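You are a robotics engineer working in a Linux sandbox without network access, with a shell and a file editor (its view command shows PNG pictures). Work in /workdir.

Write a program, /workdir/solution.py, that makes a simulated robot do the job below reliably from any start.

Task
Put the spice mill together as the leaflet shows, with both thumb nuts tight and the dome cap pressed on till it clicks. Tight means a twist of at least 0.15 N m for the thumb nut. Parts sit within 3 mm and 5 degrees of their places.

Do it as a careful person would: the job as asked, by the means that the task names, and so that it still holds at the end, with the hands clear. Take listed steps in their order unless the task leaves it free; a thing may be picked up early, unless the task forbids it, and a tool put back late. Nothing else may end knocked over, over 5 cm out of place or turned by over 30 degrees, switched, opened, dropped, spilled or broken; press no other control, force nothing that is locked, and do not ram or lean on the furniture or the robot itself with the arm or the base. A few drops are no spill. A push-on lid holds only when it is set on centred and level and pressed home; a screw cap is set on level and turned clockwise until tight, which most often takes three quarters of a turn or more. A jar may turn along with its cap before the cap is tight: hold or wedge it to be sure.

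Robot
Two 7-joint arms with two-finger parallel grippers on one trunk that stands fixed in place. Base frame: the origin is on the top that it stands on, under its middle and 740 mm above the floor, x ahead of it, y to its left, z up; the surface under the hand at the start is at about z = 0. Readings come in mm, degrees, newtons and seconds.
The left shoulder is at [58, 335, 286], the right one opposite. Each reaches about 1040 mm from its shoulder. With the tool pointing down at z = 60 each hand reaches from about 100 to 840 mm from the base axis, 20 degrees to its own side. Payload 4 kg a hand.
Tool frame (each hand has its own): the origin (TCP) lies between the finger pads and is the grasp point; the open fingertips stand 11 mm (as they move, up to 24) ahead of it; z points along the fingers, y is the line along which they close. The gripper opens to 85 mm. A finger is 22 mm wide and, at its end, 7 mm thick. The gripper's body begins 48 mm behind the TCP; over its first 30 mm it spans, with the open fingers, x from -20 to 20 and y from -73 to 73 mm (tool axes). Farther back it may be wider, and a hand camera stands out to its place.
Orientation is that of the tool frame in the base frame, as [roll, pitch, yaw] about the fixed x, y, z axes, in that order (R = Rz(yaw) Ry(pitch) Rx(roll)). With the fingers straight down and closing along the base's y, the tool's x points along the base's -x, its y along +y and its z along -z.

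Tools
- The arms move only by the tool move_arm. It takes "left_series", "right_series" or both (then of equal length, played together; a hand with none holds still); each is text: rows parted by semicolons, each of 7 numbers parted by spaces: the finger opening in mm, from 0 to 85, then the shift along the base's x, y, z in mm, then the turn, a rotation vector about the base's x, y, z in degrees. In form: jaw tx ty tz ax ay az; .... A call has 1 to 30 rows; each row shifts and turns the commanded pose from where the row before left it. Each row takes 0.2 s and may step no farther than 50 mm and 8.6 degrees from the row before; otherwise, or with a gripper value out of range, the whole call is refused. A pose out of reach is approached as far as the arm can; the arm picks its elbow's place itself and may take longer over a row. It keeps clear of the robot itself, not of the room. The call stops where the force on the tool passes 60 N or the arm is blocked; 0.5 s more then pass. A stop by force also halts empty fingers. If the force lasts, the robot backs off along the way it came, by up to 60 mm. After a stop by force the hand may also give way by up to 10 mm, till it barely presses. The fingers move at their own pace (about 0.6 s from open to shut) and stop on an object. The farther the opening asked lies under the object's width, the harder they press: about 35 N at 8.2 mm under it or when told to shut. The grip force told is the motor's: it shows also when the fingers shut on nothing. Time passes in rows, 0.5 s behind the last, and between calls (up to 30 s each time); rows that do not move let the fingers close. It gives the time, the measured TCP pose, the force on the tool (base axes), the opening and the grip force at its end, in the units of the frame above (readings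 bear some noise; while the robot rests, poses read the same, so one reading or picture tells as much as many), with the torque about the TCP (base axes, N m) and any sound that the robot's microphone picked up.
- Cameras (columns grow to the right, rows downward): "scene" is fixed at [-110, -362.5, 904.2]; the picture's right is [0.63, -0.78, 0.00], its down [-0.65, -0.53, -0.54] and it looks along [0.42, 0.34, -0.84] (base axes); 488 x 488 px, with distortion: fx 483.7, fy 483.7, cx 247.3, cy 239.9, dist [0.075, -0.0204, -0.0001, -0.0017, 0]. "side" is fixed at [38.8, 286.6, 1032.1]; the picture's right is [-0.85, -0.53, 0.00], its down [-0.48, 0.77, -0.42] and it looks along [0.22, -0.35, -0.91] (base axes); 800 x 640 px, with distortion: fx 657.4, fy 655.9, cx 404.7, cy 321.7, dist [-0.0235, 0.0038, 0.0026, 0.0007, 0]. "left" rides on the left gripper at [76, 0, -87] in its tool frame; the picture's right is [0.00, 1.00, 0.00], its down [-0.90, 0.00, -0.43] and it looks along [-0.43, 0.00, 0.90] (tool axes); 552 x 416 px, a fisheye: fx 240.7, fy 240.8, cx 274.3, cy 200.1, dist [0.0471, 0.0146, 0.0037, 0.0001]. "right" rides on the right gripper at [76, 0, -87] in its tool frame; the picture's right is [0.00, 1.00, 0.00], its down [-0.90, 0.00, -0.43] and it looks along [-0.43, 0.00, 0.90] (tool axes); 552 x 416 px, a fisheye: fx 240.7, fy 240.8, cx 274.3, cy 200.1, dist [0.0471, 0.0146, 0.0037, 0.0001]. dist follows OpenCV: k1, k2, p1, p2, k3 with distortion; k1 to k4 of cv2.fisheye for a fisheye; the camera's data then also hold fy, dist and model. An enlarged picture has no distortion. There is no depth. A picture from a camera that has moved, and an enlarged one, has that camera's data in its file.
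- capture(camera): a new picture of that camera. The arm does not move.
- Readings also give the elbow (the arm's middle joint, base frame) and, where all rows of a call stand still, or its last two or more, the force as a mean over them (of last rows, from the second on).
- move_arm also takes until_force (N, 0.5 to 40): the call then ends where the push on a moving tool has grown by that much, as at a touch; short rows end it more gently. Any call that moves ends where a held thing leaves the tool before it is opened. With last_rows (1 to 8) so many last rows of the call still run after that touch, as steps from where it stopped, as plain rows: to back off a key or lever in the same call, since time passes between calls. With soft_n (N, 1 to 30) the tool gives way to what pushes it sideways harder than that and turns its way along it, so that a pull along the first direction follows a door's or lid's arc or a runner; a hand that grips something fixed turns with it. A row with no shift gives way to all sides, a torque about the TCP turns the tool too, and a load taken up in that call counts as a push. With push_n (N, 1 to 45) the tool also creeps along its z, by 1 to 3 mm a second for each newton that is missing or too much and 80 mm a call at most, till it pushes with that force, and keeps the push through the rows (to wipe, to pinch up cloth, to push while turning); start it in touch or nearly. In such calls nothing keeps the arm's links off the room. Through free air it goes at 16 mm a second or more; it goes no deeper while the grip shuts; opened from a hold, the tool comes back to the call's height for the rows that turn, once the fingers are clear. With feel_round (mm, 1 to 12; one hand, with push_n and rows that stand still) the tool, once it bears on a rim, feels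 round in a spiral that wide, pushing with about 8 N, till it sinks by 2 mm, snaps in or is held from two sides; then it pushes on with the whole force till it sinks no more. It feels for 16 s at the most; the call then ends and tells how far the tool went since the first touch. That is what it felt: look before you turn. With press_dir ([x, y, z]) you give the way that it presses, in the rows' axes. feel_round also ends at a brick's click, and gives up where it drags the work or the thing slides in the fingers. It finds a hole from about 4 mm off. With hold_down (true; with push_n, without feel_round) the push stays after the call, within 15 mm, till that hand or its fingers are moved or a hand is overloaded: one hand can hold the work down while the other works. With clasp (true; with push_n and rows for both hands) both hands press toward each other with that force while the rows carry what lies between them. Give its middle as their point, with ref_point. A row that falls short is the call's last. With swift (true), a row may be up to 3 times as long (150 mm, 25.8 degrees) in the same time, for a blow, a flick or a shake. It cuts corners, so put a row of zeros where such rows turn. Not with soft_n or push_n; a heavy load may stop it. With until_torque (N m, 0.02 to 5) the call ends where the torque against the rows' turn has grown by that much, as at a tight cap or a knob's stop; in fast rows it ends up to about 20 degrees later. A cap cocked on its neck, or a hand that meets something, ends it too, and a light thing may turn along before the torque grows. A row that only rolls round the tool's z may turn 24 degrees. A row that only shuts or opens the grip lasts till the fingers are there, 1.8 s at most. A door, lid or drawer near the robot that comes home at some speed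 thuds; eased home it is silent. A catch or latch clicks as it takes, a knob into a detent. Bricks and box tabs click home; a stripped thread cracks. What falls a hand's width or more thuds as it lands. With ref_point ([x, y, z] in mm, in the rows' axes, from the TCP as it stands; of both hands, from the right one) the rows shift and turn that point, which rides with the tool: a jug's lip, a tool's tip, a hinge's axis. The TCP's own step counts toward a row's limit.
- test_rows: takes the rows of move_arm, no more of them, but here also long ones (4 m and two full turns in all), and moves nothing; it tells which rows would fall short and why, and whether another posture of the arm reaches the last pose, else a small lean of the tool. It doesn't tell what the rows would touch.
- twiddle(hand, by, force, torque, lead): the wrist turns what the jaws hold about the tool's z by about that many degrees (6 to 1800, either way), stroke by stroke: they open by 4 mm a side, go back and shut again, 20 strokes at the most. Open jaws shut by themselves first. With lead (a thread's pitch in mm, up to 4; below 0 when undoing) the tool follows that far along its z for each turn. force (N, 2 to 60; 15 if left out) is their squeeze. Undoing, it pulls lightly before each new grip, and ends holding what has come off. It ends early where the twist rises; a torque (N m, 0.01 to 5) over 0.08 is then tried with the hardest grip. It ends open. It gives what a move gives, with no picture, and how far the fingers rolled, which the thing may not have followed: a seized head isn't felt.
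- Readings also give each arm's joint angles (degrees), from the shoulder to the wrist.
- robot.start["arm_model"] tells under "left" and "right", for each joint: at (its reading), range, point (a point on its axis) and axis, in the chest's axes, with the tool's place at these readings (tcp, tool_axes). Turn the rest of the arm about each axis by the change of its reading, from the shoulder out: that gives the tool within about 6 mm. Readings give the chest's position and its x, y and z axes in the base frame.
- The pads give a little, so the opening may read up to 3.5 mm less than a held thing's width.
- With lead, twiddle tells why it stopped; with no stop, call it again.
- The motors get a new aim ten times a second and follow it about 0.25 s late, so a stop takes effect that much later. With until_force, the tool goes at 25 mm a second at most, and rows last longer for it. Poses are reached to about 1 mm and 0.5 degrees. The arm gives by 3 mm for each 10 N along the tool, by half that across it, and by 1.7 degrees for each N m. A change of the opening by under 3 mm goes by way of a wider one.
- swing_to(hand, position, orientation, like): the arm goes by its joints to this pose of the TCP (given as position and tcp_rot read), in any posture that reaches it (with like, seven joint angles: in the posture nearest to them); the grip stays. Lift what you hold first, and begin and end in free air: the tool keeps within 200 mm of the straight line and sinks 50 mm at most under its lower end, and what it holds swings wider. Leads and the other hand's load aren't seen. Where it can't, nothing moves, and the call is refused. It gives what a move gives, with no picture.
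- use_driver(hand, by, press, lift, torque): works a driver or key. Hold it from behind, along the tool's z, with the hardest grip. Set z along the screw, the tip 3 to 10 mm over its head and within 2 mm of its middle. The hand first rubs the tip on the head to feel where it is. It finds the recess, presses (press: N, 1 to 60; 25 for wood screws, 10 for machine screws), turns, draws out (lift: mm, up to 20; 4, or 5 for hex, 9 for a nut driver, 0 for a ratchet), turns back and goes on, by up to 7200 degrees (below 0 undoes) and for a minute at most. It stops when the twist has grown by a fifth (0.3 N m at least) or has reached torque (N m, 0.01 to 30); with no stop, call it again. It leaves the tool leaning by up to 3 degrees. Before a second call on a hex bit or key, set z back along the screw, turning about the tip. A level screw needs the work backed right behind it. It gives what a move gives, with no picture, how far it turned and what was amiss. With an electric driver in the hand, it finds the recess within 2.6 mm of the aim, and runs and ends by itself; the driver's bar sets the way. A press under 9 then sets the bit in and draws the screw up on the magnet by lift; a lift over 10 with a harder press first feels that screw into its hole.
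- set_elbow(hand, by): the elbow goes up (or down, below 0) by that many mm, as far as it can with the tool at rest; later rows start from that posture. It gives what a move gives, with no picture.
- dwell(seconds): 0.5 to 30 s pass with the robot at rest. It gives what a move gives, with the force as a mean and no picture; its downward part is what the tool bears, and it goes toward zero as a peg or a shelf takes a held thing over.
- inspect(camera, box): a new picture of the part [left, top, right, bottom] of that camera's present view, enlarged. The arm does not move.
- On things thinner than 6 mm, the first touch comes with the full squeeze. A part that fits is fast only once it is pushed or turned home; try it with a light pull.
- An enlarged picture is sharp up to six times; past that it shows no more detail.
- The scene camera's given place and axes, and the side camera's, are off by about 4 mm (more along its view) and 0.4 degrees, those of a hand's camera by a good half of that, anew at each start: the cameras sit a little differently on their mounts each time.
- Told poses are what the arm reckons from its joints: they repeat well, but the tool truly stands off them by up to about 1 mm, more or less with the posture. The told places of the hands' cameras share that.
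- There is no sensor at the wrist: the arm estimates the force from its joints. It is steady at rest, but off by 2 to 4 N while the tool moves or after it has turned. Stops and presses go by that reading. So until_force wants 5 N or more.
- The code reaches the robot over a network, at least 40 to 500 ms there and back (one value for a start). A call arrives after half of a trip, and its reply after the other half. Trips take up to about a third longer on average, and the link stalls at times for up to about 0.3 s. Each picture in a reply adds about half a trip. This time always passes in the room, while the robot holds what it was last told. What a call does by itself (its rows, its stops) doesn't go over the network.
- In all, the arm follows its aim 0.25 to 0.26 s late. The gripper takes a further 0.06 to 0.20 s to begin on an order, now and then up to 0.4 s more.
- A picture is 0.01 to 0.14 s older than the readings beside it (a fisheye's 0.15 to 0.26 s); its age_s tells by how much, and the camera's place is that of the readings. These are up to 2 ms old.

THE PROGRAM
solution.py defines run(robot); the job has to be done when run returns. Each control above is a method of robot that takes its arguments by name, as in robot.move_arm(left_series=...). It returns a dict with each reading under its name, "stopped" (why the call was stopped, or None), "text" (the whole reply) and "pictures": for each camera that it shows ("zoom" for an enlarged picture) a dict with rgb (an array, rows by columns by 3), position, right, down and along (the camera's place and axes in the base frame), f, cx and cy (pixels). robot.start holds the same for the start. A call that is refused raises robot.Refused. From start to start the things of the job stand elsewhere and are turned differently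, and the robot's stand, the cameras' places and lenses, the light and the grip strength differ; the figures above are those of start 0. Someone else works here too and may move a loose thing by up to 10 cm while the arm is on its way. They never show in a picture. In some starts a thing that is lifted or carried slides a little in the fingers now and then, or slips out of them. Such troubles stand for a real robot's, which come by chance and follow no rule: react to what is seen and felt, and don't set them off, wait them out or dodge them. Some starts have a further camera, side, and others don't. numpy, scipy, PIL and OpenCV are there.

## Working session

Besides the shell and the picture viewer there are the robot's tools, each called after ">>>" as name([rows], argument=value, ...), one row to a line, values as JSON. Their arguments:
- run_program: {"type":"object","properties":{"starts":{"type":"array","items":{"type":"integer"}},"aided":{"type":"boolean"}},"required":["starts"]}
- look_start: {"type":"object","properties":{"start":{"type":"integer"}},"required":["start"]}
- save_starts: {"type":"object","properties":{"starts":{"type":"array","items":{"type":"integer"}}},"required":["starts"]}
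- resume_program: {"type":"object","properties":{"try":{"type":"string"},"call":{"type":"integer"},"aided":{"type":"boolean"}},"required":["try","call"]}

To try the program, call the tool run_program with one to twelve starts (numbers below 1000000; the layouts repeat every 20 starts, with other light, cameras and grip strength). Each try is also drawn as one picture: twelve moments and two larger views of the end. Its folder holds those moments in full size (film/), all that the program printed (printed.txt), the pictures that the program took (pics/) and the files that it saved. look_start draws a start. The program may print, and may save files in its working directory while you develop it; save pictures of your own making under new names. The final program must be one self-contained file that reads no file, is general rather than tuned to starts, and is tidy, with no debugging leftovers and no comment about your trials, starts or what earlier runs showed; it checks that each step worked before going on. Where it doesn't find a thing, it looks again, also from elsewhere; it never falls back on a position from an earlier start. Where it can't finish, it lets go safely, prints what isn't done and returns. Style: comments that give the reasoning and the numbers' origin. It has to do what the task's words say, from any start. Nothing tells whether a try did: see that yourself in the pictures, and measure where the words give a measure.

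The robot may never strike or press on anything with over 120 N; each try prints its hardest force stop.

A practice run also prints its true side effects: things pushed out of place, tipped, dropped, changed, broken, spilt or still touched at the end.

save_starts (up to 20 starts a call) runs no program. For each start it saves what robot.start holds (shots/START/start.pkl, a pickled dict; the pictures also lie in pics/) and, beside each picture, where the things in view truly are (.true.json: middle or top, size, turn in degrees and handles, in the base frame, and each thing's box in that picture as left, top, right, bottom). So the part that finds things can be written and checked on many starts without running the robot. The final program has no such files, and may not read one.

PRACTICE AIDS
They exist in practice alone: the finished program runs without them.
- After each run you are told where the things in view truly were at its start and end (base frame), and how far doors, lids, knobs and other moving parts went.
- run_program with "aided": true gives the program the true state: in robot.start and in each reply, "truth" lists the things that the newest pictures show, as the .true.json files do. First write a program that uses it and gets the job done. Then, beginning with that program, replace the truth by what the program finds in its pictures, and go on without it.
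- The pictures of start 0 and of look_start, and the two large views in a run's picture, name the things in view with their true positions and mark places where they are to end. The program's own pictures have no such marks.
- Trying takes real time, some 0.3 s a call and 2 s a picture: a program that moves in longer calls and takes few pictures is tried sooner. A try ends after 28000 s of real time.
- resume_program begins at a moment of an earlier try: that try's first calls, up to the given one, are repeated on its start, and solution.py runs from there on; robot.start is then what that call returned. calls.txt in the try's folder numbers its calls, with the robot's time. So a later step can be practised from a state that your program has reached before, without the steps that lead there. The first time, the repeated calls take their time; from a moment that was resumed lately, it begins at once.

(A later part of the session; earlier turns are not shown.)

```bash
cd /workdir; cat src/10_geom.py src/20_shapes.py src/30_parts.py
```

```text
import collections
import contextlib
import functools
import itertools
import math
import operator

import cv2
import numpy as np
from scipy import ndimage
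from scipy.spatial import ConvexHull
from scipy.spatial.distance import cdist
from scipy.spatial.transform import Rotation

# ----------------------------------------------------------------------------
# Poses. Lengths are in mm and angles in degrees; a pose is a 4 x 4 matrix.
# ----------------------------------------------------------------------------

X, Y, Z = np.eye(3)
norm = np.linalg.norm
first, second = operator.itemgetter(0), operator.itemgetter(1)


def unit(v):
    return v / (norm(v, axis=-1, keepdims=True) + 1e-12)


def wrap(angle, period=360.0):
    return (angle + period / 2) % period - period / 2


def heading(v):
    return math.degrees(math.atan2(v[1], v[0]))


def angle_between(a, b):
    return math.degrees(math.acos(np.clip(unit(a) @ unit(b), -1, 1)))


def rotation(vector):
    return cv2.Rodrigues(np.radians(np.asarray(vector, float)))[0]


def rotation_vector(matrix):
    return Rotation.from_matrix(matrix[:3, :3]).as_rotvec(degrees=True)


def pose(position=(0, 0, 0), axes=np.eye(3)):
    T = np.eye(4)
    T[:3, :3], T[:3, 3] = axes[:3, :3], position
    return T


def shift(x=0.0, y=0.0, z=0.0):
    return pose((x, y, z))


def turn(x=0.0, y=0.0, z=0.0):
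    return pose(axes=rotation((x, y, z)))


def turn_about(point, vector):
    return pose(point) @ turn(*vector) @ pose(-np.asarray(point, float))


def inverse(T):
    return pose(-T[:3, :3].T @ T[:3, 3], T[:3, :3].T)


def apply(T, points):
    return np.asarray(points) @ T[:3, :3].T + T[:3, 3]


def tilt_of(T):
    return angle_between(T[:3, 2], Z)


def is_upright(T):
    return tilt_of(T) < 1


def around(point, radius):
    return np.asarray(point) + radius * np.vstack([np.eye(3), -np.eye(3)])


def step_between(A, B):
    """Shift and turn, in base axes, that lead from pose A to pose B."""
    return B[:3, 3] - A[:3, 3], rotation_vector(B[:3, :3] @ A[:3, :3].T)


def poses_between(A, B, mm, degrees):
    """Poses along the straight way from A (left out) to B, in steps of at most that size."""
    move, spin = step_between(A, B)
    n = max(1, math.ceil(norm(move) / mm), math.ceil(norm(spin) / degrees))
    return [pose(A[:3, 3] + move * k / n, rotation(spin * k / n) @ A[:3, :3]) for k in range(1, n + 1)]


# ----------------------------------------------------------------------------
# Shapes. One model of a thing serves for finding it and for keeping clear of it.
# ----------------------------------------------------------------------------

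def line(a, b, spacing):
    """Rows of (point, tangent) along a straight edge."""
    a, b = np.asarray(a, float), np.asarray(b, float)
    n = max(1, round(norm(b - a) / spacing))
    along = (np.arange(n)[:, None] + 0.5) / n
    return np.hstack([a + along * (b - a), np.tile(unit(b - a), (n, 1))])


def arc(centre, radius, spacing, start=0.0, span=360.0):
    """Rows of (point, tangent) along a level arc."""
    n = max(1, round(span / 30), round(math.radians(span) * radius / spacing))
    a = np.radians(start + span * (np.arange(n) + 0.5) / n)
    c, s, zero = np.cos(a), np.sin(a), np.zeros(n)
    return np.hstack([centre + radius * np.c_[c, s, zero], np.c_[-s, c, zero]])


def thinned(rows, most):
    return rows[np.linspace(0, len(rows) - 1, min(most, len(rows))).astype(int)]


def moved_edges(T, edges):
    return np.hstack([apply(T, edges[:, :3]), edges[:, 3:] @ T[:3, :3].T])


def lowest(shape, poses):
    """The height of a shape's lowest point, at one pose or at each of an array."""
    return (poses[..., 2, :3] @ shape.hull.T).min(-1) + poses[..., 2, 3]


class Lathe:
    """A body of revolution: (radius, height) pairs from the bottom up, about the z of `frame`."""

    def __init__(self, profile, stuff=None, frame=np.eye(4), smooth=()):
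        self.r, self.z = np.array(profile, float).T
        self.stuff, self.frame, self.back, self.smooth = stuff, frame, inverse(frame), smooth

    def distance(self, points):
        p = apply(self.back, points)
        z = p[..., 2]
        side = np.hypot(p[..., 0], p[..., 1]) - np.interp(z, self.z, self.r)
        return np.maximum(side, np.maximum(self.z[0] - z, z - self.z[-1]))

    def edges(self, spacing):
        rims = [arc(z * Z, r, spacing) for k, (r, z) in enumerate(zip(self.r, self.z)) if k not in self.smooth]
        return moved_edges(self.frame, np.vstack(rims + [np.zeros((0, 6))]))

    def limbs(self, eye, spacing):
        """The lines along which sight rays from `eye` graze the body."""
        e = apply(self.back, eye)
        lines = [np.zeros((0, 6))]
        for r0, z0, r1, z1 in zip(self.r, self.z, self.r[1:], self.z[1:]):
            if z1 - z0 < 1.2:
                continue
            cosine = (r0 + (r1 - r0) * (e[2] - z0) / (z1 - z0)) / (math.hypot(e[0], e[1]) + 1e-9)
            if abs(cosine) < 1:
                for sign in (-1, 1):
                    a = math.atan2(e[1], e[0]) + sign * math.acos(cosine)
                    out = np.array([math.cos(a), math.sin(a), 0])
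                    lines.append(line(r0 * out + z0 * Z, r1 * out + z1 * Z, spacing))
        return moved_edges(self.frame, np.vstack(lines))

    def skin(self, spacing):
        section = np.c_[np.r_[0, self.r, 0], np.zeros(len(self.r) + 2), np.r_[self.z[0], self.z, self.z[-1]]]
        rings = np.vstack([line(a, b, spacing) for a, b in zip(section, section[1:])])
        return apply(self.frame, np.vstack([arc(z * Z, r, spacing)[:, :3] for r, z in rings[:, [0, 2]]]))


class Block:
    """A block given by its x, y and z ranges; its upright edges may be rounded."""

    def __init__(self, x, y, z, stuff=None, corner=0.0):
        ranges = np.array([(-v, v) if np.isscalar(v) else sorted(v) for v in (x, y, z)], float)
        self.mid, self.half = ranges.mean(1), np.ptp(ranges, axis=1) / 2
        self.stuff, self.corner = stuff, corner
        self.signs = np.array([(1, 1, 0), (-1, 1, 0), (-1, -1, 0), (1, -1, 0)])
        self.hubs = self.mid + self.signs * (self.half - corner)

    def distance(self, points):
        d = np.abs(points - self.mid) - self.half
        dx, dy = d[..., 0] + self.corner, d[..., 1] + self.corner
        side = np.hypot(np.maximum(dx, 0), np.maximum(dy, 0)) + np.minimum(np.maximum(dx, dy), 0)
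        return np.maximum(side - self.corner, d[..., 2])

    def girdle(self, height, spacing):
        pieces = []
        for k, out in enumerate((Y, -X, -Y, X)):
            offset = self.corner * out + height * Z
            pieces.append(line(self.hubs[k] + offset, self.hubs[(k + 1) % 4] + offset, spacing))
            if self.corner:
                pieces.append(arc(self.hubs[k] + height * Z, self.corner, spacing, 90 * k, 90))
        return np.vstack(pieces)

    def edges(self, spacing):
        return np.vstack([self.girdle(sign * self.half[2], spacing) for sign in (-1, 1)])

    def limbs(self, eye, spacing):
        lines = [np.zeros((0, 6))]
        for hub, sign in zip(self.hubs, self.signs):
            across = unit(np.array([hub[1] - eye[1], eye[0] - hub[0], 0]))
            grazed = [out for out in (across, -across) if (out * sign >= 0).all()] if self.corner else [across]
            for out in grazed:
                foot = hub + self.corner * out
                lines.append(line(foot - self.half[2] * Z, foot + self.half[2] * Z, spacing))
        return np.vstack(lines)

    def skin(self, spacing):
        xs, ys, zs = (line(-h * X, h * X, spacing)[:, 0] for h in self.half)
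        faces = self.mid + np.array(list(itertools.product(xs, ys, (-self.half[2], self.half[2]))))
        return np.vstack([faces] + [self.girdle(z, spacing)[:, :3] for z in zs])


class Shape:
    """Solids less cuts, with points sampled on its edges and on its skin."""

    def __init__(self, solids, cuts=(), spacing=1.0):
        self.solids, self.cuts, self.spacing = list(solids), list(cuts), spacing
        edges = np.vstack([body.edges(spacing) for body in self.solids + self.cuts])
        self.edges = edges[np.abs(self.distance(edges[:, :3])) < 0.2]
        skins = [(body.skin(2 * spacing), body.stuff) for body in self.solids + self.cuts]
        skin = np.vstack([points for points, _ in skins])
        stuff = np.concatenate([[name or ""] * len(points) for points, name in skins])
        on_surface = np.abs(self.distance(skin)) < 0.05
        self.skin, self.stuff = skin[on_surface], stuff[on_surface]
        self.lumps = [np.vstack([body.skin(2 * spacing), body.edges(spacing / 3)[:, :3]]) for body in self.solids]
        points = np.vstack([self.edges[:, :3], self.skin])
        self.cloud = points[np.unique(points // 4, axis=0, return_index=True)[1]]
        self.hull = points[ConvexHull(points).vertices]
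        self.low, self.high = points.min(0), points.max(0)
        self.centre = (self.low + self.high) / 2
        self.radius = norm(points - self.centre, axis=1).max()

    def distance(self, points):
        d = np.min([body.distance(points) for body in self.solids], axis=0)
        for cut in self.cuts:
            d = np.maximum(d, -cut.distance(points))
        return d

    def hides(self, points, eye, margin=-0.1):
        """Which points this shape hides from the eye (all in its own frame): walk along each sight ray."""
        ray = unit(eye - points)
        nearest = ((self.centre - points) * ray).sum(1)
        miss = norm(points + nearest[:, None] * ray - self.centre, axis=1)
        half = np.sqrt(np.maximum((self.radius + 2) ** 2 - miss ** 2, 0))
        enter = np.maximum(nearest - half, 0.4)
        leave = np.minimum(nearest + half, norm(eye - points, axis=1) - 25)  # short of the camera's own housing
        hidden = leave > enter
        if hidden.any():
            walk = enter[hidden, None] + (leave - enter)[hidden, None] * np.linspace(0, 1, 36) ** 1.5
            probes = points[hidden, None] + walk[..., None] * ray[hidden, None]
            hidden[hidden] = self.distance(probes).min(1) < margin
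        return hidden

    def outline(self, eye, most=900):
        """Rows of (point, tangent) of the edges that show from `eye`."""
        limbs = np.vstack([body.limbs(eye, self.spacing) for body in self.solids + self.cuts
                           if body in self.solids or isinstance(body, Block)])
        edges = thinned(np.vstack([self.edges, limbs[np.abs(self.distance(limbs[:, :3])) < 0.2]]), most)
        return edges[~self.hides(edges[:, :3], eye)]


# ----------------------------------------------------------------------------
# The mill's parts and the gripper. All sizes are measured on enlarged pictures.
# Each part's origin is in its underside, on the axis by which it is fitted.
# ----------------------------------------------------------------------------

POST_X = 42.0


def bore(radius, bottom, top, x=0.0, y=0.0, stuff=None):
    return Lathe([(radius, bottom - 0.1), (radius, top + 0.1)], stuff, shift(x, y))


def tube(outer, inner, height, spacing):
    """A steel tube with 0.6 mm chamfers."""
    return Shape([Lathe([(outer - 0.6, 0), (outer, 0.6), (outer, height - 0.6), (outer - 0.6, height)], "steel")],
                 [Lathe([(inner + 0.6, -0.1), (inner, 0.6), (inner, height - 0.6), (inner + 0.6, height + 0.1)])],
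                 spacing)


SHAPES = {
    "box": Shape(
        [Block(65, 56, (0, 8.5), "walnut", 2), Block(55, 46, (12, 52), "walnut"), Block(57, 48, (52, 59), "walnut", 5)]
        + [Lathe([(6, 59), (6, 104.7), (2.4, 104.7), (2.4, 123), (1.7, 124)], None, shift(x), smooth=[3])
           for x in (-POST_X, POST_X)],
        [Block(30, (-46.1, 34), (11, 46.3)), bore(22.6, 52.1, 59, stuff="walnut"), bore(3.5, 46, 52),
         bore(4, 46, 52, y=11.5), bore(4, 46, 52, y=-11.5)], 2.0),
    "drawer": Shape(  # its walls are 32 mm high but rounded, so their outline shows lower
        [Block(27, (-25.5, 52.5), (0, 30.6), "beech", 1), Block(29, (-33.5, -25.5), (0, 35.4), "beech", 1),
         Lathe([(5, 0), (3.8, 7.5), (8, 11), (8, 17), (6, 19)], "brass", shift(0, -33.5, 18) @ turn(x=90), [4])],
        [Block(23, (-21.5, 48.5), (4, 30.7), "beech")], 2.0),
    "ring": tube(22, 14.5, 20, 1.2),
    "spindle": Shape(
        [Lathe([(2, 0), (3, 1), (3, 5), (13.5, 5), (13.5, 9), (7, 24)], "steel", smooth=[4]),
         Lathe([(4, 24), (4, 90), (3.7, 99), (2.2, 99), (2.2, 107), (1.3, 108)], smooth=[2, 4])],
        spacing=0.8),
    "hopper": Shape(
        [Lathe([(27, 0), (27, 13), (29, 22), (29, 45)], "brass", smooth=[1, 2])],
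        [Lathe([(22.5, -0.1), (22.5, 44), (23.6, 45.1)], "brass")], 1.5),
    "bridge": Shape(
        [Block(52, 9, (0, 9), "black", 5)], [bore(4.4, 0, 9), bore(3, 0, 9, POST_X), bore(3, 0, 9, -POST_X)], 1.2),
    "nut": Shape(
        [Lathe([(6.1, 0), (6.7, 0.6), (6.7, 3), (11.2, 4.4), (11.8, 5), (11.8, 13.4), (11.2, 14)], "brass")],
        [Lathe([(3.2, -0.1), (2.5, 0.7), (2.5, 13.3), (3.2, 14.1)])], 0.7),
    "collar": tube(9, 4.4, 22, 0.6),
    "crank": Shape(
        [Block((-9, 71), 8, (0, 9), "black", 4),
         Lathe([(6, 9), (11, 23.5), (11.3, 32), (10, 35.8), (6.5, 38)], "walnut", shift(63.5), smooth=[1, 2, 3, 4])],
        [Block(3.35, 3.35, (-0.1, 9.1))], 1.0),
    "cap": Shape(
        [Lathe([(8.4, 0), (9, 0.6), (9, 8.3), (9, 11.6), (4.5, 17)], "brass")],
        [Lathe([(3.3, -0.1), (2.6, 0.6), (2.6, 8.3)])], 0.6),
    "holder": Shape([Block(30, 30, (0, 16), "beech", 6)], [bore(3.4, 8, 16)], 1.5),
}

# The spindle counts as round until the crank has to go on its square.
SQUARE = Shape([Lathe([(4, 89), (4, 90)], smooth=[0]), Block(2.85, 2.85, (90, 99)),
                Lathe([(2.2, 99), (2.2, 107), (1.3, 108)], smooth=[1])], spacing=0.4)

# The ways in which a part can lie on the table, as turns from upright, nearest to upright first.
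RESTS = {
    "box": [],
    "holder": [],
    "drawer": [(-90, 0, 0), (0, 90, 0), (0, -90, 0), (183, 0, 0)],
    "ring": [(90, 0, 0)],
    "spindle": [(96.5, 0, 0), (88, 0, 0)],  # with its tip on the table, or on a ledge
    "hopper": [(90, 0, 0), (180, 0, 0)],
    "bridge": [(90, 0, 0)],
    "nut": [(40, 0, 0), (90, 0, 0), (180, 0, 0)],
    "collar": [(90, 0, 0)],
    "crank": [(82, 0, 0), (-82, 0, 0)],
    "cap": [(90, 0, 0), (125, 0, 0), (180, 0, 0)],
}
# The least turn about its own z after which a part looks the same; 0 for round ones.
PERIOD = {"box": 360, "drawer": 360, "crank": 360, "bridge": 180, "holder": 90}
ALIKE_UPSIDE_DOWN = ("ring", "bridge", "collar")

# The trunk with its leaning mast and the arms' columns; the leaflet, an A3 board leaning back over its foot.
TRUNK = Shape([Lathe([(47, 0), (47, 50), (36, 50), (36, 90)]), Block((-112, 72), 30, (90, 112)),
               Lathe([(19, 0), (19, 350)], None, shift(z=112) @ turn(y=-14))], spacing=5)
COLUMN = Shape([Lathe([(48, 0), (48, 330)])], spacing=7)
LEAFLET = [(Shape([Block((0, 193), 210, (0, 3))], spacing=8), np.eye(4)),
           (Shape([Block((0, 297), 210, (-3, 0))], spacing=6), shift(z=3) @ turn(y=-62))]


def resting(name, lean=(0, 0, 0)):
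    """The pose of a part that lies on the table, turned by `lean`, with its middle over the origin."""
    points = apply(turn(*lean), SHAPES[name].hull)
    middle = apply(turn(*lean), SHAPES[name].centre)
    return shift(-middle[0], -middle[1], -points[:, 2].min()) @ turn(*lean)


def ways_to_lie(name, lean, spot, step=10):
    """The poses of a part that lies at a spot, turned every way that makes a difference."""
    period = PERIOD.get(name, step) if lean[0] % 180 == lean[1] == 0 else 360
    return [pose(spot) @ turn(z=yaw) @ resting(name, lean) for yaw in range(0, period, step)]


def play(name, T):
    """How far a lying part's pose may be off in each of its six freedoms; a fallen one may lean on something."""
    return [9, 9, 0, 0, 0, 9 * (name in PERIOD)] if is_upright(T) else [9, 9, 1.5, 4, 4, 9]


def fingertip(opening):
    """How far the fingertips stand ahead of the TCP: they swing on 57 mm links, from 11 (open) to 24 (shut)."""
    return 24.3 - 57 * (1 - math.sqrt(1 - ((opening / 2 - 5.7) / 57) ** 2))


@functools.cache
def hand_shape(opening):
    """The gripper, its camera and the arm's last link, in the tool frame."""
    tip, half = fingertip(opening), opening / 2
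    solids = [Block(25, 42, (-105, -48)), Block((-52, -25), 17, (-118, -80)), Block((35, 100), 14, (-143, -80)),
              Block((35, 80), 46, (-170, -143)), Lathe([(50, -350), (46, -143), (38, -143), (38, -100)])]
    for side in (1, -1):
        solids += [Block(x, (side * half, side * y), z) for x, y, z in (
            (11, half + 7.5, (tip - 37.5, tip)), (8, half + 13.5, (tip - 45, tip - 6.5)),
            (20, half + 33, (tip - 60, tip - 37.5)), (20, max(half + 33, 64), (-100, tip - 56)))]
    return Shape(solids, spacing=5)


def pad_strips(y, z):
    """The light strips that the finger pads show to the hand's camera."""
    return Shape([Block((10.99, 11), side * np.array(y), z) for side in (1, -1)], spacing=0.7)


OPEN = 85
PAD_STRIPS = {0: pad_strips((0.92, 5.65), (-13.0, 20.75)), OPEN: pad_strips((44.24, 49.37), (-26.0, 7.85))}
```

```bash
cd /workdir; cat src/40_view.py src/70_survey.py
```

```text
# ----------------------------------------------------------------------------
# Pictures, and fitting shapes to them.
# ----------------------------------------------------------------------------

# Mean and spread of each material's tone (see View) less the table's, over parts in many pictures.
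TONES = {
    "table": ((-0.1, 0, 0), (0.3, 0.035, 0.04)),
    "beech": ((-0.4, 0.14, -0.08), (0.4, 0.05, 0.06)),
    "black": ((-0.85, -0.14, 0.21), (0.35, 0.07, 0.08)),
    "brass": ((-0.4, 0.15, -0.38), (0.5, 0.09, 0.13)),
    "steel": ((-0.4, -0.06, 0.12), (0.5, 0.08, 0.11)),
    "walnut": ((-0.65, 0.31, 0.04), (0.4, 0.1, 0.06)),
}


def camera_pose(picture):
    axes = np.array([picture["right"], picture["down"], picture["along"]], float).T
    return pose(picture["position"], Rotation.from_matrix(axes).as_matrix())


def project(lens, camera, points):
    """Pixels of points, for the pinhole, radial and fisheye lens models."""
    x, y, z = np.moveaxis(apply(inverse(camera), points), -1, 0)
    if lens.get("model") == "fisheye":
        r = np.hypot(x, y) + 1e-9
        t = np.arctan2(r, z)
        gain = t * np.polyval([*lens["dist"][::-1], 1], t * t) / r
        u, v = x * gain, y * gain
    else:
        u, v = x / np.maximum(z, 1), y / np.maximum(z, 1)
        if lens.get("model") == "radial":
            k1, k2, p1, p2, k3 = lens["dist"]
            r2 = np.minimum(u * u + v * v, 2)
            gain = np.polyval([k3, k2, k1, 1], r2)
            u, v = (u * gain + 2 * p1 * u * v + p2 * (r2 + 2 * u * u),
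                    v * gain + 2 * p2 * u * v + p1 * (r2 + 2 * v * v))
    return np.stack([lens["f"] * u + lens["cx"], lens.get("fy", lens["f"]) * v + lens["cy"]], -1)


def sample(image, pixels):
    """Values of an image at an array of rows by columns of pixels."""
    pixels = np.clip(pixels, -1e4, 1e4).astype(np.float32)
    return cv2.remap(image, pixels[..., 0], pixels[..., 1], cv2.INTER_LINEAR, borderMode=cv2.BORDER_REPLICATE)


def doubled(normals):
    """Directions with their angles doubled, so that opposite ones agree."""
    nx, ny = normals.T
    return np.c_[nx * nx - ny * ny, 2 * nx * ny]


class View:
    """A picture with its camera, and the known bodies (shape, pose) that stand in its way."""

    def __init__(self, picture, camera=None, screens=(), table_tone=None):
        self.lens, self.rgb, self.screens = picture, np.asarray(picture["rgb"]), list(screens)
        self.table_tone = table_tone
        self.camera = camera_pose(picture) if camera is None else camera
        self.size = np.array(self.rgb.shape[1::-1])
        # Logarithms make contrasts independent of the light; the offset keeps the grain of black parts down.
        r, g, b = np.moveaxis(np.log(self.rgb.astype(np.float32) + 12), -1, 0)
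        self.tone = np.dstack([(r + g + b) / 3, 1.5 * (r - g), b - g])

    @property
    def eye(self):
        return self.camera[:3, 3]

    def project(self, points):
        return project(self.lens, self.camera, points)

    def shows(self, pixels, border=3):
        return ((pixels >= border) & (pixels < self.size - border)).all(-1)

    def slope(self, point, directions):
        """Pixels per mm as the point moves along each of the directions (one column each)."""
        return (self.project(point + np.asarray(directions)) - self.project(point)).T

    def scale(self, point):
        """Pixels per mm across the line of sight."""
        return np.linalg.svd(self.slope(point, np.eye(3)), compute_uv=False)[1]

    @functools.lru_cache(8)
    def blurred(self, sigma):
        return cv2.GaussianBlur(self.tone, (0, 0), sigma)

    @functools.lru_cache(8)
    def likeness(self, stuff):
        """For each pixel, the chance that it shows this material and not the table or anything else."""
        def density(name):
            mean, spread = np.float32(TONES[name])
            return np.exp(-0.5 * (((self.blurred(1.2) - self.table_tone - mean) / spread) ** 2).sum(-1))
        own = density(stuff)
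        return own / (own + 0.02 + (0 if stuff == "table" else 3 * density("table")))

    @functools.lru_cache(8)
    def grain(self, sigma):
        """Cosine and sine of twice the direction across the edge at each pixel; near zero where there is none."""
        dx, dy = (cv2.Sobel(self.blurred(sigma), -1, *order, scale=2.5 * sigma / 8) for order in ((1, 0), (0, 1)))
        field = np.dstack([(dx * dx - dy * dy).sum(-1), (2 * dx * dy).sum(-1)])
        return field / (norm(field, axis=-1, keepdims=True) + 0.15 ** 2)

    def covered(self):
        """The pixels that the known bodies cover, with a fringe for their shadows."""
        mask = np.zeros(self.rgb.shape[:2], np.uint8)
        for shape, T in self.screens:
            for lump in shape.lumps:
                points = apply(T, lump)
                ahead = points[apply(inverse(self.camera), points)[:, 2] > 20]
                if len(ahead):
                    cv2.fillConvexPoly(mask, cv2.convexHull(self.project(ahead).round().astype(np.int32)), 1)
        return cv2.dilate(mask, np.ones((7, 7))) > 0

    def screened(self, points):
        hidden = np.zeros(len(points), bool)
        for shape, T in self.screens:
            back = inverse(T)
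            hidden |= shape.hides(apply(back, points), apply(back, self.eye), margin=0.2)
        return hidden

    def outline(self, shape, T, most=900):
        """The shape's edges that this picture shows, in the shape's own frame."""
        edges = shape.outline(apply(inverse(T), self.eye), most)
        points = apply(T, edges[:, :3])
        return edges[self.shows(self.project(points)) & ~self.screened(points)]

    def faces(self, shape, T, most):
        """Points of the shape's skin that face this camera, in the base frame, and their materials."""
        mirrors_table = (shape.stuff == "steel") & (shape.distance(shape.skin + T[2, :3]) < 0.5)  # it doesn't face up
        some = thinned(np.flatnonzero((shape.stuff != "") & ~mirrors_table), most)
        some = some[~shape.hides(shape.skin[some], apply(inverse(T), self.eye))]
        return apply(T, shape.skin[some]), shape.stuff[some]

    def colour_match(self, pixels, stuffs):
        """For each row of pixels, how well they show the materials that they should."""
        return sum(sample(self.likeness(stuff), pixels[:, stuffs == stuff]).sum(1)
                   for stuff in set(stuffs)) / max(len(stuffs), 1) + np.zeros(len(pixels))

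    def trace(self, edges):
        """Pixels and unit normals of edges given in the base frame."""
        pixels = self.project(edges[:, :3])
        along = unit(self.project(edges[:, :3] + 0.05 * edges[:, 3:]) - pixels)
        return pixels, np.c_[-along[:, 1], along[:, 0]]

    def nearest_edges(self, pixels, normals, reach):
        """Offset along each normal to the likeliest edge within `reach` pixels, and its sureness (0 to 1)."""
        sigma = min(3, max(1, round(reach / 5)))
        offsets = np.arange(-math.ceil(2 * reach) - 3, math.ceil(2 * reach) + 4) / 2
        profile = sample(self.blurred(sigma), pixels[:, None] + offsets[:, None] * normals[:, None])
        # Times 2.5 sigma, the gradient's peak is the height of the step that made it.
        step = norm(profile[:, 4:] - profile[:, :-4], axis=2) / 2 * 2.5 * math.hypot(sigma, 1)
        before, here, after, offsets = step[:, :-2], step[:, 1:-1], step[:, 2:], offsets[3:-3]
        sure = np.clip((here - 0.05) / 0.12, 0, 1) * ((here >= before) & (here > after))
        best = np.arange(len(pixels)), np.argmax(sure * here ** 0.25 * np.exp(-(offsets / reach) ** 2), axis=1)
        bend = np.minimum(before[best] - 2 * here[best] + after[best], -1e-6)
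        return offsets[best[1]] + np.clip(0.25 * (before[best] - after[best]) / bend, -0.25, 0.25), sure[best]


def fit(sights, T, frame, spread, reach):
    """Refine a pose by laying shapes' outlines on the edges in pictures; `sights` holds (view, shape) pairs.

    The pose may shift along and turn about the axes of `frame` by about `spread` (three mm, three degrees).
    Edges are sought `reach` mm away at first, then ever nearer. Also gives the share of the outline that was found.
    """
    def moved(x):
        return frame @ shift(*x[:3]) @ turn(*x[3:]) @ inverse(frame) @ T

    x, stiffness = np.zeros(6), np.diag(1 / np.maximum(spread, 1e-3) ** 2)
    scales = [view.scale(apply(T, shape.centre)) for view, shape in sights]
    for stage, share in enumerate((1, 0.7, 0.5, 0.3, 0.15, 0, 0)):
        if stage % 3 == 0:
            outlines = [view.outline(shape, moved(x)) for view, shape in sights]
        rows = []
        for (view, _), edges, scale in zip(sights, outlines, scales):
            if len(edges) < 12:
                return T, 0.0
            near = max(reach * share, 0.6, 3 / scale)
            pixels, normals = view.trace(moved_edges(moved(x), edges))
            offsets, sure = view.nearest_edges(pixels, normals, near * scale)
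            slopes = [((view.project(apply(moved(x + dx), edges[:, :3])) - pixels) * normals).sum(1) / scale / 0.01
                      for dx in 0.01 * np.eye(6)]
            rows.append(np.c_[offsets / scale, sure, np.full(len(sure), near), np.transpose(slopes)])
        rows = np.vstack(rows)
        (offsets, sure, near), slopes, step = rows[:, :3].T, rows[:, 3:], np.zeros(6)
        for _ in range(5):
            agree = sure / (1 + ((offsets - slopes @ step) / (0.6 * near)) ** 2) ** 2
            # Errors along an outline hang together, so all of it counts as 20 independent points.
            weighted = slopes.T * agree * 20 / len(rows) / (0.3 * near) ** 2
            step = np.linalg.solve(weighted @ slopes + stiffness, weighted @ offsets - stiffness @ x)
        x = x + step
    return moved(x), float(np.mean(sure * (np.abs(offsets) < 0.7 * near)))


def search(view, shape, poses, reach):
    """Slide each pose over the level by up to `reach` mm; the best matches of edges and colour, best first."""
    breadth = norm((apply(poses[0], shape.hull) - apply(poses[0], shape.centre))[:, :2], axis=1).max()
    blur = max(0.7, breadth / 20, reach / 100)
    steps = np.arange(-reach, reach + 1, 1.4 * blur)
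    grid = np.float32(list(itertools.product(steps, steps)))
    grain = view.grain(round(max(1.0, blur * view.scale(apply(poses[0], shape.centre))), 1))

    def slid(points, slides):
        pixels = view.project(points)
        slopes = np.float32([view.project(points + axis) - pixels for axis in (X, Y)])
        return np.float32(pixels) + np.tensordot(slides, slopes, 1)

    def scores(edges, points, stuffs, slides):
        field = sample(grain, slid(edges[:, :3], slides)).reshape(len(slides), -1)
        return (field @ np.float32(doubled(view.trace(edges)[1])).ravel() / len(edges)
                + 0.4 * view.colour_match(slid(points, slides), stuffs))

    matches = []
    for T in poses:
        points, stuffs = view.faces(shape, T, 80)
        edges = moved_edges(T, shape.outline(apply(inverse(T), view.eye), 160))
        slides = grid[np.argsort(-scores(thinned(edges, 24), thinned(points, 10), thinned(stuffs, 10), grid))[:400]]
        score = scores(edges, points, stuffs, slides)
        for _ in range(3):
            best = slides[score.argmax()]
            matches.append((score.max(), shift(*best) @ T))
            score[norm(slides - best, axis=1) < 5 * blur] = -np.inf
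    return sorted((match for match in matches if match[0] > -np.inf), key=first, reverse=True)


def edge_matches(view, shape, T, most):
    """How well an edge runs along each point of the outline (-1 to 1), and the points in units of the blur used."""
    edges = moved_edges(T, view.outline(shape, T, most))
    if len(edges) < 30:
        return np.zeros(1), np.zeros((1, 2))
    pixels, normals = view.trace(edges)
    blur = round(max(1.2, view.scale(apply(T, shape.centre)) * (0.3 + shape.radius / 150)), 1)
    return (sample(view.grain(blur), pixels[None])[0] * doubled(normals)).sum(1), pixels / blur


def likelihood(view, shape, T):
    """How surely the picture shows the shape at that pose: fine edges in place, and the right colours."""
    points, stuffs = view.faces(shape, T, 200)
    seen = view.shows(view.project(points)) & ~view.screened(points)
    if seen.sum() <= len(seen) * (0.15 if shape is SHAPES["box"] else 0.4):
        return 0.0
    colour_match = view.colour_match(view.project(points[seen])[None], stuffs[seen])[0]
    # Small shapes match by chance more easily than large ones.
    return edge_matches(view, shape, T, 400)[0].mean() * math.sqrt(colour_match) + 0.1 * math.log(shape.radius / 15)


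def evidence(view, shape, T):
    """The length of edge that a pose explains. This tells a nut upside down, which shows all that an upright one does."""
    matches, points = edge_matches(view, shape, T, 1500)
    return ((matches - 0.15) / (cdist(points, points) < 4).sum(1)).sum()


def credit(view, name, T):
    """What speaks for a pose besides its edges: most parts stand upright.

    A small one that lies mirrors the table in its flanks, the steel collar most, and so shows less of its outline.
    Bare table all round it makes up for that.
    """
    shape = SHAPES[name]
    if is_upright(T) or shape.radius > 20:
        return 0.1 * is_upright(T)
    fringe = view.project(arc(apply(T, shape.centre), shape.radius + 2, 2)[None, :, :3])
    return (0.22 if name == "collar" else 0.1) * sample(view.likeness("table"), fringe).mean() ** 3


def recognise(view, name, poses, reach):
    """The likelihood and the pose of a part that lies within `reach` mm of one of the poses."""
    shape, found = SHAPES[name], []
    for _, T in search(view, shape, poses, reach)[:3]:
        T, _ = fit([(view, shape)], T, pose(apply(T, shape.centre)), play(name, T), 1 + shape.radius / 12)
        is_new = all(norm(apply(T - U, shape.centre)) > 12 for body, U in view.screens if body is shape)  # two nuts
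        found.append((is_new * (likelihood(view, shape, T) + credit(view, name, T)), T))
    return max(found, key=first)


# ----------------------------------------------------------------------------
# Finding things: wide pictures tell where the table isn't bare, enlarged ones what lies there.
# ----------------------------------------------------------------------------

CELL = 2.5
FLOOR_PLAN = np.moveaxis(np.mgrid[-200:900:CELL, -800:800:CELL, 0:1][..., 0], 0, -1)
KIT = ["box", "holder", "drawer", "ring", "spindle", "hopper", "bridge", "nut", "nut", "collar", "crank", "cap"]
# Spots that bring all of the table steeply under a camera, the likeliest first.
LOOKOUTS = [(330, 0), (330, 280), (330, -280), (110, 150), (110, -150), (500, 400), (500, -400),
            (220, 450), (220, -480), (-40, 170), (-40, -170)]
# In enlarged pictures a part's own shape reaches a likelihood of 0.5 to 0.9, and a wrong one seldom 0.45.
LIKELY, SURE = 0.4, 0.58


def missing(room):
    names = list(KIT)
    for thing in room.loose + room.fitted + [arm.load for arm in room.arms if arm.load]:
        names.remove(thing.name)
    return names


def from_above(view, mask):
    """A mask of a picture, laid on the table's plane."""
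    pixels = view.project(FLOOR_PLAN)
    in_lens = norm(pixels - view.size / 2, axis=-1) < 0.47 * view.size[0]
    return (sample(np.float32(mask), pixels) > 0.5) & view.shows(pixels) & in_lens


def wide_view(room, arm):
    picture = room.link("capture", camera=arm.side)["pictures"][arm.side]
    view = View(picture, arm.tool @ arm.mount, room.screens(arm))
    if arm.table_tone is None:  # most of what lies under the hand is bare table
        under = (norm(FLOOR_PLAN[..., :2] - arm.tool[:2, 3], axis=-1) < 200) & from_above(view, ~view.covered())
        arm.table_tone = np.median(sample(view.tone, view.project(FLOOR_PLAN))[under], 0)
    view.table_tone = arm.table_tone
    return view


def find_furniture(room, views):
    """The table reaches as far as its wood shows; the leaflet's foot is a 420 mm wide notch in that wood."""
    wood = np.any([from_above(view, (view.likeness("table") > 0.5) & ~view.covered()) for view in views], axis=0)
    labels, _ = ndimage.label(ndimage.binary_opening(wood, iterations=4))
    cells = FLOOR_PLAN[labels == np.bincount(labels[labels > 0]).argmax()]
    room.table = np.array([cells[:, :2].min(0), cells[:, :2].max(0)])
    wood = wood[FLOOR_PLAN[:, 0, 0] < room.table[1, 0] - 50]  # its back edge is no notch
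    window = FLOOR_PLAN[:57, :193] - FLOOR_PLAN[20, 96]
    matches = []
    for yaw in np.arange(-7.5, 8, 0.75):
        x, y, _ = np.moveaxis(np.abs(apply(shift(x=-30) @ turn(z=-yaw), window)), -1, 0)
        foot = (x < 30) & (y < 210)
        rim = (apply(turn(z=-yaw), window)[..., 0] < 60) & (x < 50) & (y < 230) & ~foot
        _, score, _, (column, row) = cv2.minMaxLoc(
            cv2.matchTemplate(np.float32(wood), np.float32(rim) - np.float32(foot), cv2.TM_CCORR))
        matches.append((score, pose(FLOOR_PLAN[row + 20, column + 96]) @ turn(z=yaw)))
    room.leaflet = max(matches, key=first)[1]
    room.fixtures += [(shape, room.leaflet @ T) for shape, T in LEAFLET]


def on_table(room, points):
    """Whether points lie on the table and off the leaflet, whose drawings look like the parts."""
    x, y, _ = np.moveaxis(apply(inverse(room.leaflet), points), -1, 0)
    within = (points[..., :2] > room.table[0] + 10) & (points[..., :2] < room.table[1] - 10)
    return within.all(-1) & ((x < -4) | (np.abs(y) > 214))


def identify(view, names, spot, reach, fallen):
    """The likeliest (likelihood, name, pose) for what lies at a spot. Likely sizes and upright poses go first."""
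    names = sorted(set(names), key=lambda name: abs(math.log(SHAPES[name].radius / reach)))
    ways = [(name, (0, 0, 0)) for name in names] + [(name, lean) for name in names for lean in RESTS[name] if fallen]
    top, best, finds = -np.inf, None, []
    for name, lean in ways:
        if top < SURE or name == best or max(SHAPES[name].radius, SHAPES[best].radius) < 20:
            score, T = recognise(view, name, ways_to_lie(name, lean, spot), reach)
            finds.append((score, name, T))
            top, best, _ = max(finds, key=first)
    poses = [T for score, name, T in finds if name == best and score > top - 0.25]
    return top, best, max(poses, key=lambda T: evidence(view, SHAPES[best], T))


def is_taken(room, point):
    return any(thing.covers(point) for thing in room.loose)


def scan(room, arm, fallen):
    """Enlarge the unexplained patches near the hand, and note down what is sure.

    Gives the (promise, spot) of each patch that wants a better look, and guesses at what lies right under the hand.
    """
    view = wide_view(room, arm)
    # Shadows and glare differ from the table too, but they have no sharp edges.
    odd = (view.likeness("table") < 0.5) & ndimage.binary_dilation(norm(view.grain(1.0), axis=-1) > 0.45, iterations=3)
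    distance = norm(FLOOR_PLAN[..., :2] - arm.tool[:2, 3], axis=-1)
    untried = on_table(room, FLOOR_PLAN) & (distance < 1.1 * view.eye[2])
    doubts, guesses = [], []
    for _ in missing(room):  # each round ends with a find, or is the last
        view.screens = room.screens(arm)
        labels, _ = ndimage.label(ndimage.binary_opening(from_above(view, odd & ~view.covered()) & untried))
        patches = [(distance[labels == k].mean(), labels == k)
                   for k, cells in enumerate(np.bincount(labels.ravel())) if k and cells * CELL ** 2 > 100]
        for away, patch in sorted(patches, key=first):
            spot = (FLOOR_PLAN[patch].min(0) + FLOOR_PLAN[patch].max(0)) / 2
            reach, score = np.ptp(FLOOR_PLAN[patch], axis=0).max() / 2 + 10, LIKELY - 0.03
            if reach < 190 and away < 0.65 * view.eye[2]:
                close = room.look(arm, np.vstack([around(spot, reach + 25), spot + 115 * Z]))
                score, name, T = identify(close, missing(room), spot, reach, fallen or away < 60)
                score *= on_table(room, apply(T, SHAPES[name].centre))
                if score > SURE and (is_upright(T) or away < 130):  # from afar, the open drawer looks upside down
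                    thing = Thing(name, T)  # a small find inside a large one was a piece of it, such as its knob
                    room.loose = [other for other in room.loose if not thing.covers(other.middle)] + [thing]
                    break
                if score > LIKELY and away < 60:
                    guesses.append((score, Thing(name, T)))
            doubts.append((score, spot))
            untried &= ~patch
        else:
            break
    return doubts, guesses


def believe(room, guesses):
    for _, thing in sorted(guesses, key=first, reverse=True):
        if thing.name in missing(room) and not is_taken(room, thing.middle):
            room.loose.append(thing)


def survey(room, name=None, near=None):
    """Look over the table, beginning `near`, till such a part is found (or every part, if none is named)."""
    def is_done():
        return room.known(name) or not missing(room)

    lookouts = [np.r_[spot, 0.0] for spot in LOOKOUTS]
    if near is not None:
        lookouts = [near] + sorted(lookouts, key=lambda spot: norm(spot - near))
    # Each errand is (promise, spot, height of the hand). The first lookouts rank just under a likely find. Guesses
    # are believed once every promising patch has been looked at; the other patches and lookouts come after that.
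    errands = [(LIKELY * (k < (1 if name else 3)) - 0.001 * k, spot, 320) for k, spot in enumerate(lookouts)]
    visited, guesses = [], []
    while errands and not is_done():
        _, spot, height = errands.pop(0)
        is_new = len(visited) < 25 and not is_taken(room, spot) and all(norm(spot - other) > 45 for other in visited)
        if height == 320 or is_new:
            visited += [spot] * (height < 320)
            if arm := hover_over(room, spot, height):
                doubts, more = scan(room, arm, fallen=bool(name))
                errands, guesses = errands + [(promise, spot, 220) for promise, spot in doubts], guesses + more
        errands.sort(key=first, reverse=True)
        if not errands or errands[0][0] < LIKELY / 2:
            believe(room, guesses)


def search_mill(room, name):
    """Look for a part that has landed on the mill: on the plinth, the lid, the ring or the bridge, or on the spindle."""
    box = room.box
    if arm := hover_over(room, box.middle, 270):
        view = room.look(arm, around(box.middle + 30 * Z, 120))
        score, _, T = max((identify(view, [name], apply(box.pose, z * Z), 70, True) for z in (8.5, 59, 72, 114, 140)),
                          key=first)
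        if score > SURE:
            room.loose.append(Thing(name, T))


def find_front(room):
    """From above the box looks the same both ways round. Its front is the side that isn't walnut in the middle."""
    box = room.box
    for out in sorted((box.pose[:3, 1], -box.pose[:3, 1]), key=lambda out: norm(box.middle + 170 * out - (300, 0, 0))):
        arm = hover_over(room, box.middle + 160 * out, 230, heading(out) + np.array([-90, -45, 45, 90]))
        if arm:
            view = room.look(arm, around(box.middle, 85), [box])
            _, box.pose = recognise(view, "box", [box.pose, box.pose @ turn(z=180)], 8)
            facing = box.pose @ turn(z=180 * (box.pose[:3, 1] @ out > 0))
            middle, sides = (np.median(sample(view.tone, view.project(apply(facing, [[(x, -46, 33) for x in xs]]))), 1)
                             for xs in (range(-24, 25, 6), (-48, -42, -36, 36, 42, 48)))
            box.pose = facing @ turn(z=180 * (norm(middle - sides) < 0.25))
            room.front_known = True
            return


def follow_box(room):
    """Find the box again, with all that is on it, after it has been pushed or moved."""
    box, last = room.box, room.box.pose
    for spot in apply(last, [(0, 0, 0), (0, -90, 0), (90, 0, 0), (-90, 0, 0)]):
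        if arm := hover_over(room, spot, 340):
            view, found = room.look(arm, around(last[:3, 3], 230)), []
            for _, box.pose in search(view, box.shape, [last @ turn(z=yaw) for yaw in range(-84, 85, 7)], 130)[:6]:
                view.screens = room.screens(arm, [box])
                found.append(recognise(view, "box", [box.pose], 0))
            score, box.pose = max(found + [(SURE, last)], key=first)
            if score > SURE:
                room.box_moved = False
                return
    raise Setback("the box is nowhere to be seen")
```

```bash
cd /workdir; cat dev/tail.py dev/inject.py dev/juggle.py dev/st.py; cat lg.sh lv.sh lc.sh; ls dev; ls runs | tail -20
```

```text
# ---- development harness
import sys;sys.path.insert(0,'/workdir/dev')
import harness
run=harness.wrap(globals())
# dev only: let go of parts at random moments of their first carry
def install(G,S,log,p,skip_tighten=True,calls=1100):
    import numpy as np
    Arm=G['Arm'];call=Arm.call;done=set();R={}
    def call2(arm,control,**k):
        rng=R.setdefault('r',np.random.default_rng(int(abs(arm.mount[0,3])*1e5)))
        if 'b' not in R: R['b']=1;arm.link.calls_left=min(arm.link.calls_left,calls)
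        if arm.load and control=='move_arm':
            if not hasattr(arm.load,'fuse'):
                arm.load.fuse=int(rng.uniform(2,32)) if S['k'] not in done and rng.uniform()<p else 1e9;done.add(S['k'])
            key=arm.side+'_series';rows=k[key].split('; ');f=arm.load.fuse
            if 'until_force' in k and len(rows)<=f: arm.load.fuse=f=1e9 if f>1e8 else max(0,len(rows)-2)
            if f<len(rows):
                w=min(85,arm.load.width+10)
                k2={key:'; '.join(rows[:max(0,f-1)]+[f'{w} '+r.split(' ',1)[1] for r in rows[max(0,f-1):f+2]])}
                log('INJECT',arm.load.name);call(arm,control,**k2)
                r=call(arm,control,**{key:'0 0 0 30 0 0 0; 0 0 0 0 0 0 0; 0 0 0 0 0 0 0' if arm.tool[2,3]>110 else f'{w} 0 0 40 0 0 0; {w} 0 0 30 0 0 0; {w} 0 0 0 0 0 0; 0 0 0 0 0 0 0; 0 0 0 0 0 0 0'})
                return dict(r,stopped='the held thing left the tool')
            arm.load.fuse-=len(rows)
        return call(arm,control,**k)
    Arm.call=call2
    if skip_tighten:
        for k,st in enumerate(G['STEPS']):
            if st[0].startswith('tighten'): G['STEPS'][k]=(st[0],lambda *a:None,*st[2:])
rng=np.random.default_rng(int(room.box.pose[0,3]*1000)%100000)
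def juggle(room,name,last):
    log('STEP juggle',name,'call',robot.n);save_state(room,2)
    arm=take(room,name,DRAWER_READY[None] if name=='drawer' else alike(name,shift(42*(name=='nut'),0,FITS[name][0])))
    spot=free_spots(Space(room,arm),arm.tool[:3,3],arm.load.shape.radius)[0]
    look_in_hand(room,arm)
    log('HELD',name,true_of(name,apply(arm.tool@arm.load.pose,arm.load.shape.centre)),'thinks tilt',round(tilt_of(arm.tool@arm.load.pose)))
    if last: return set_down(room,arm)
    for _ in range(30):
        T=downward(spot[0],spot[1],0,heading(spot-arm.shoulder)+rng.uniform(-60,60))@turn(y=rng.choice([-1,1])*rng.uniform(35,55))
        T[2,3]=rng.uniform(35,80)-min(lowest(arm.load.shape,T@arm.load.pose),lowest(hand_shape(20),T))
        sp=Space(room,arm)
        if arm.strain(T)<np.inf and sp.is_free(T,60,arm.load,15) and sp.reaches(T,60): break
    else: return set_down(room,arm)
    go(room,arm,T);arm.load=None;arm.move(jaw=min(85,arm.opening+25),rest=8);room.last_seen[name]=spot
import os
names=open('/workdir/dev/names.txt').read().split()
for k,name in enumerate(names):
    if robot.n<1000: manages(room,'juggle '+name,juggle,name,name not in names[k+1:]) or manages(room,'let go',recover)
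from rec import *
def room_at(run,call):
    d=pickle.load(open(f'/workdir/runs/{run}/S.pkl','rb'))[call]
    def unth(d):
        if d:
            t=Thing(d['name'],d['pose']);t.__dict__.update(d,shape=t.shape);return t
    room=object.__new__(Room);room.__dict__.update(d['room']);room.fixtures=[(shape_of(n),T) for n,T in d['fixtures']]
    room.loose=[unth(t) for t in d['loose']];room.fitted=[unth(t) for t in d['fitted']];room.arms=[]
    for a in d['arms']:
        arm=object.__new__(Arm);arm.__dict__.update(a,load=unth(a['load']));room.arms.append(arm)
    return room
#!/bin/sh
# lg.sh run pattern
for d in /workdir/runs/$1*; do echo "== $(basename $d)"; grep -E "$2" $d/log.txt | cut -c1-${3:-170}; done
#!/bin/sh
# lv.sh run from-pattern : vision/step lines
for d in /workdir/runs/$1*; do echo "== $(basename $d)"; sed -n "/${2:-.}/,/${3:-^END}/p" $d/log.txt | grep '^[^0-9]' | sed 's/np.float64//; s/look_//; s/  */ /g; s/-0\. /0 /g; s/0\. /0 /g' | cut -c1-200; done
#!/bin/sh
# lc.sh run from to [drop-regex]
sed -n "/$2/,/$3/p" /workdir/runs/$1/log.txt | sed "/$3/q" | grep -v -E "^[0-9]+ (inspect|capture)|ID.* (True|False) -?0\.[012]|${4:-ZZZ}" | sed 's/np.float64//; s/np.int64//; s/  */ /g; s/| q.*//; s/stopped in.*FORCE.*/STOP/; s/until_force/uf/; s/ Mz[-0-9.]*//; s/look_//; s/ t[0-9]* / /' | cut -c1-140
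P0.pkl
P1_0.pkl
P1_1.pkl
__pycache__
att.py
ba.py
ba2.py
ba3.py
col.py
core.py
cov.py
cov2.py
cov3.py
e1.py
e2.py
e3.py
e4.py
e5.py
e6.py
e7.py
e9.py
ed.py
final_036.py
full.py
harness.py
idt.py
idv.py
inject.py
inject.txt
juggle.py
kin_test.py
lay.py
lib0.py
mode.txt
names.txt
near.py
o2.py
ortho.py
p1.py
prb.py
q.py
rec.py
reg.py
reg2.py
resume.txt
show.py
spy.py
st.py
t1.py
t2.py
t3.py
tail.py
x0.py
035_start18
035_start3
035_start5
035_start7
036_start27
036_start31
036_start32
036_start33
036_start35
036_start37
037_start27
038_start7
039_start12
039_start13
039_start16
039_start18
039_start19
039_start2
039_start27
039_start4
```

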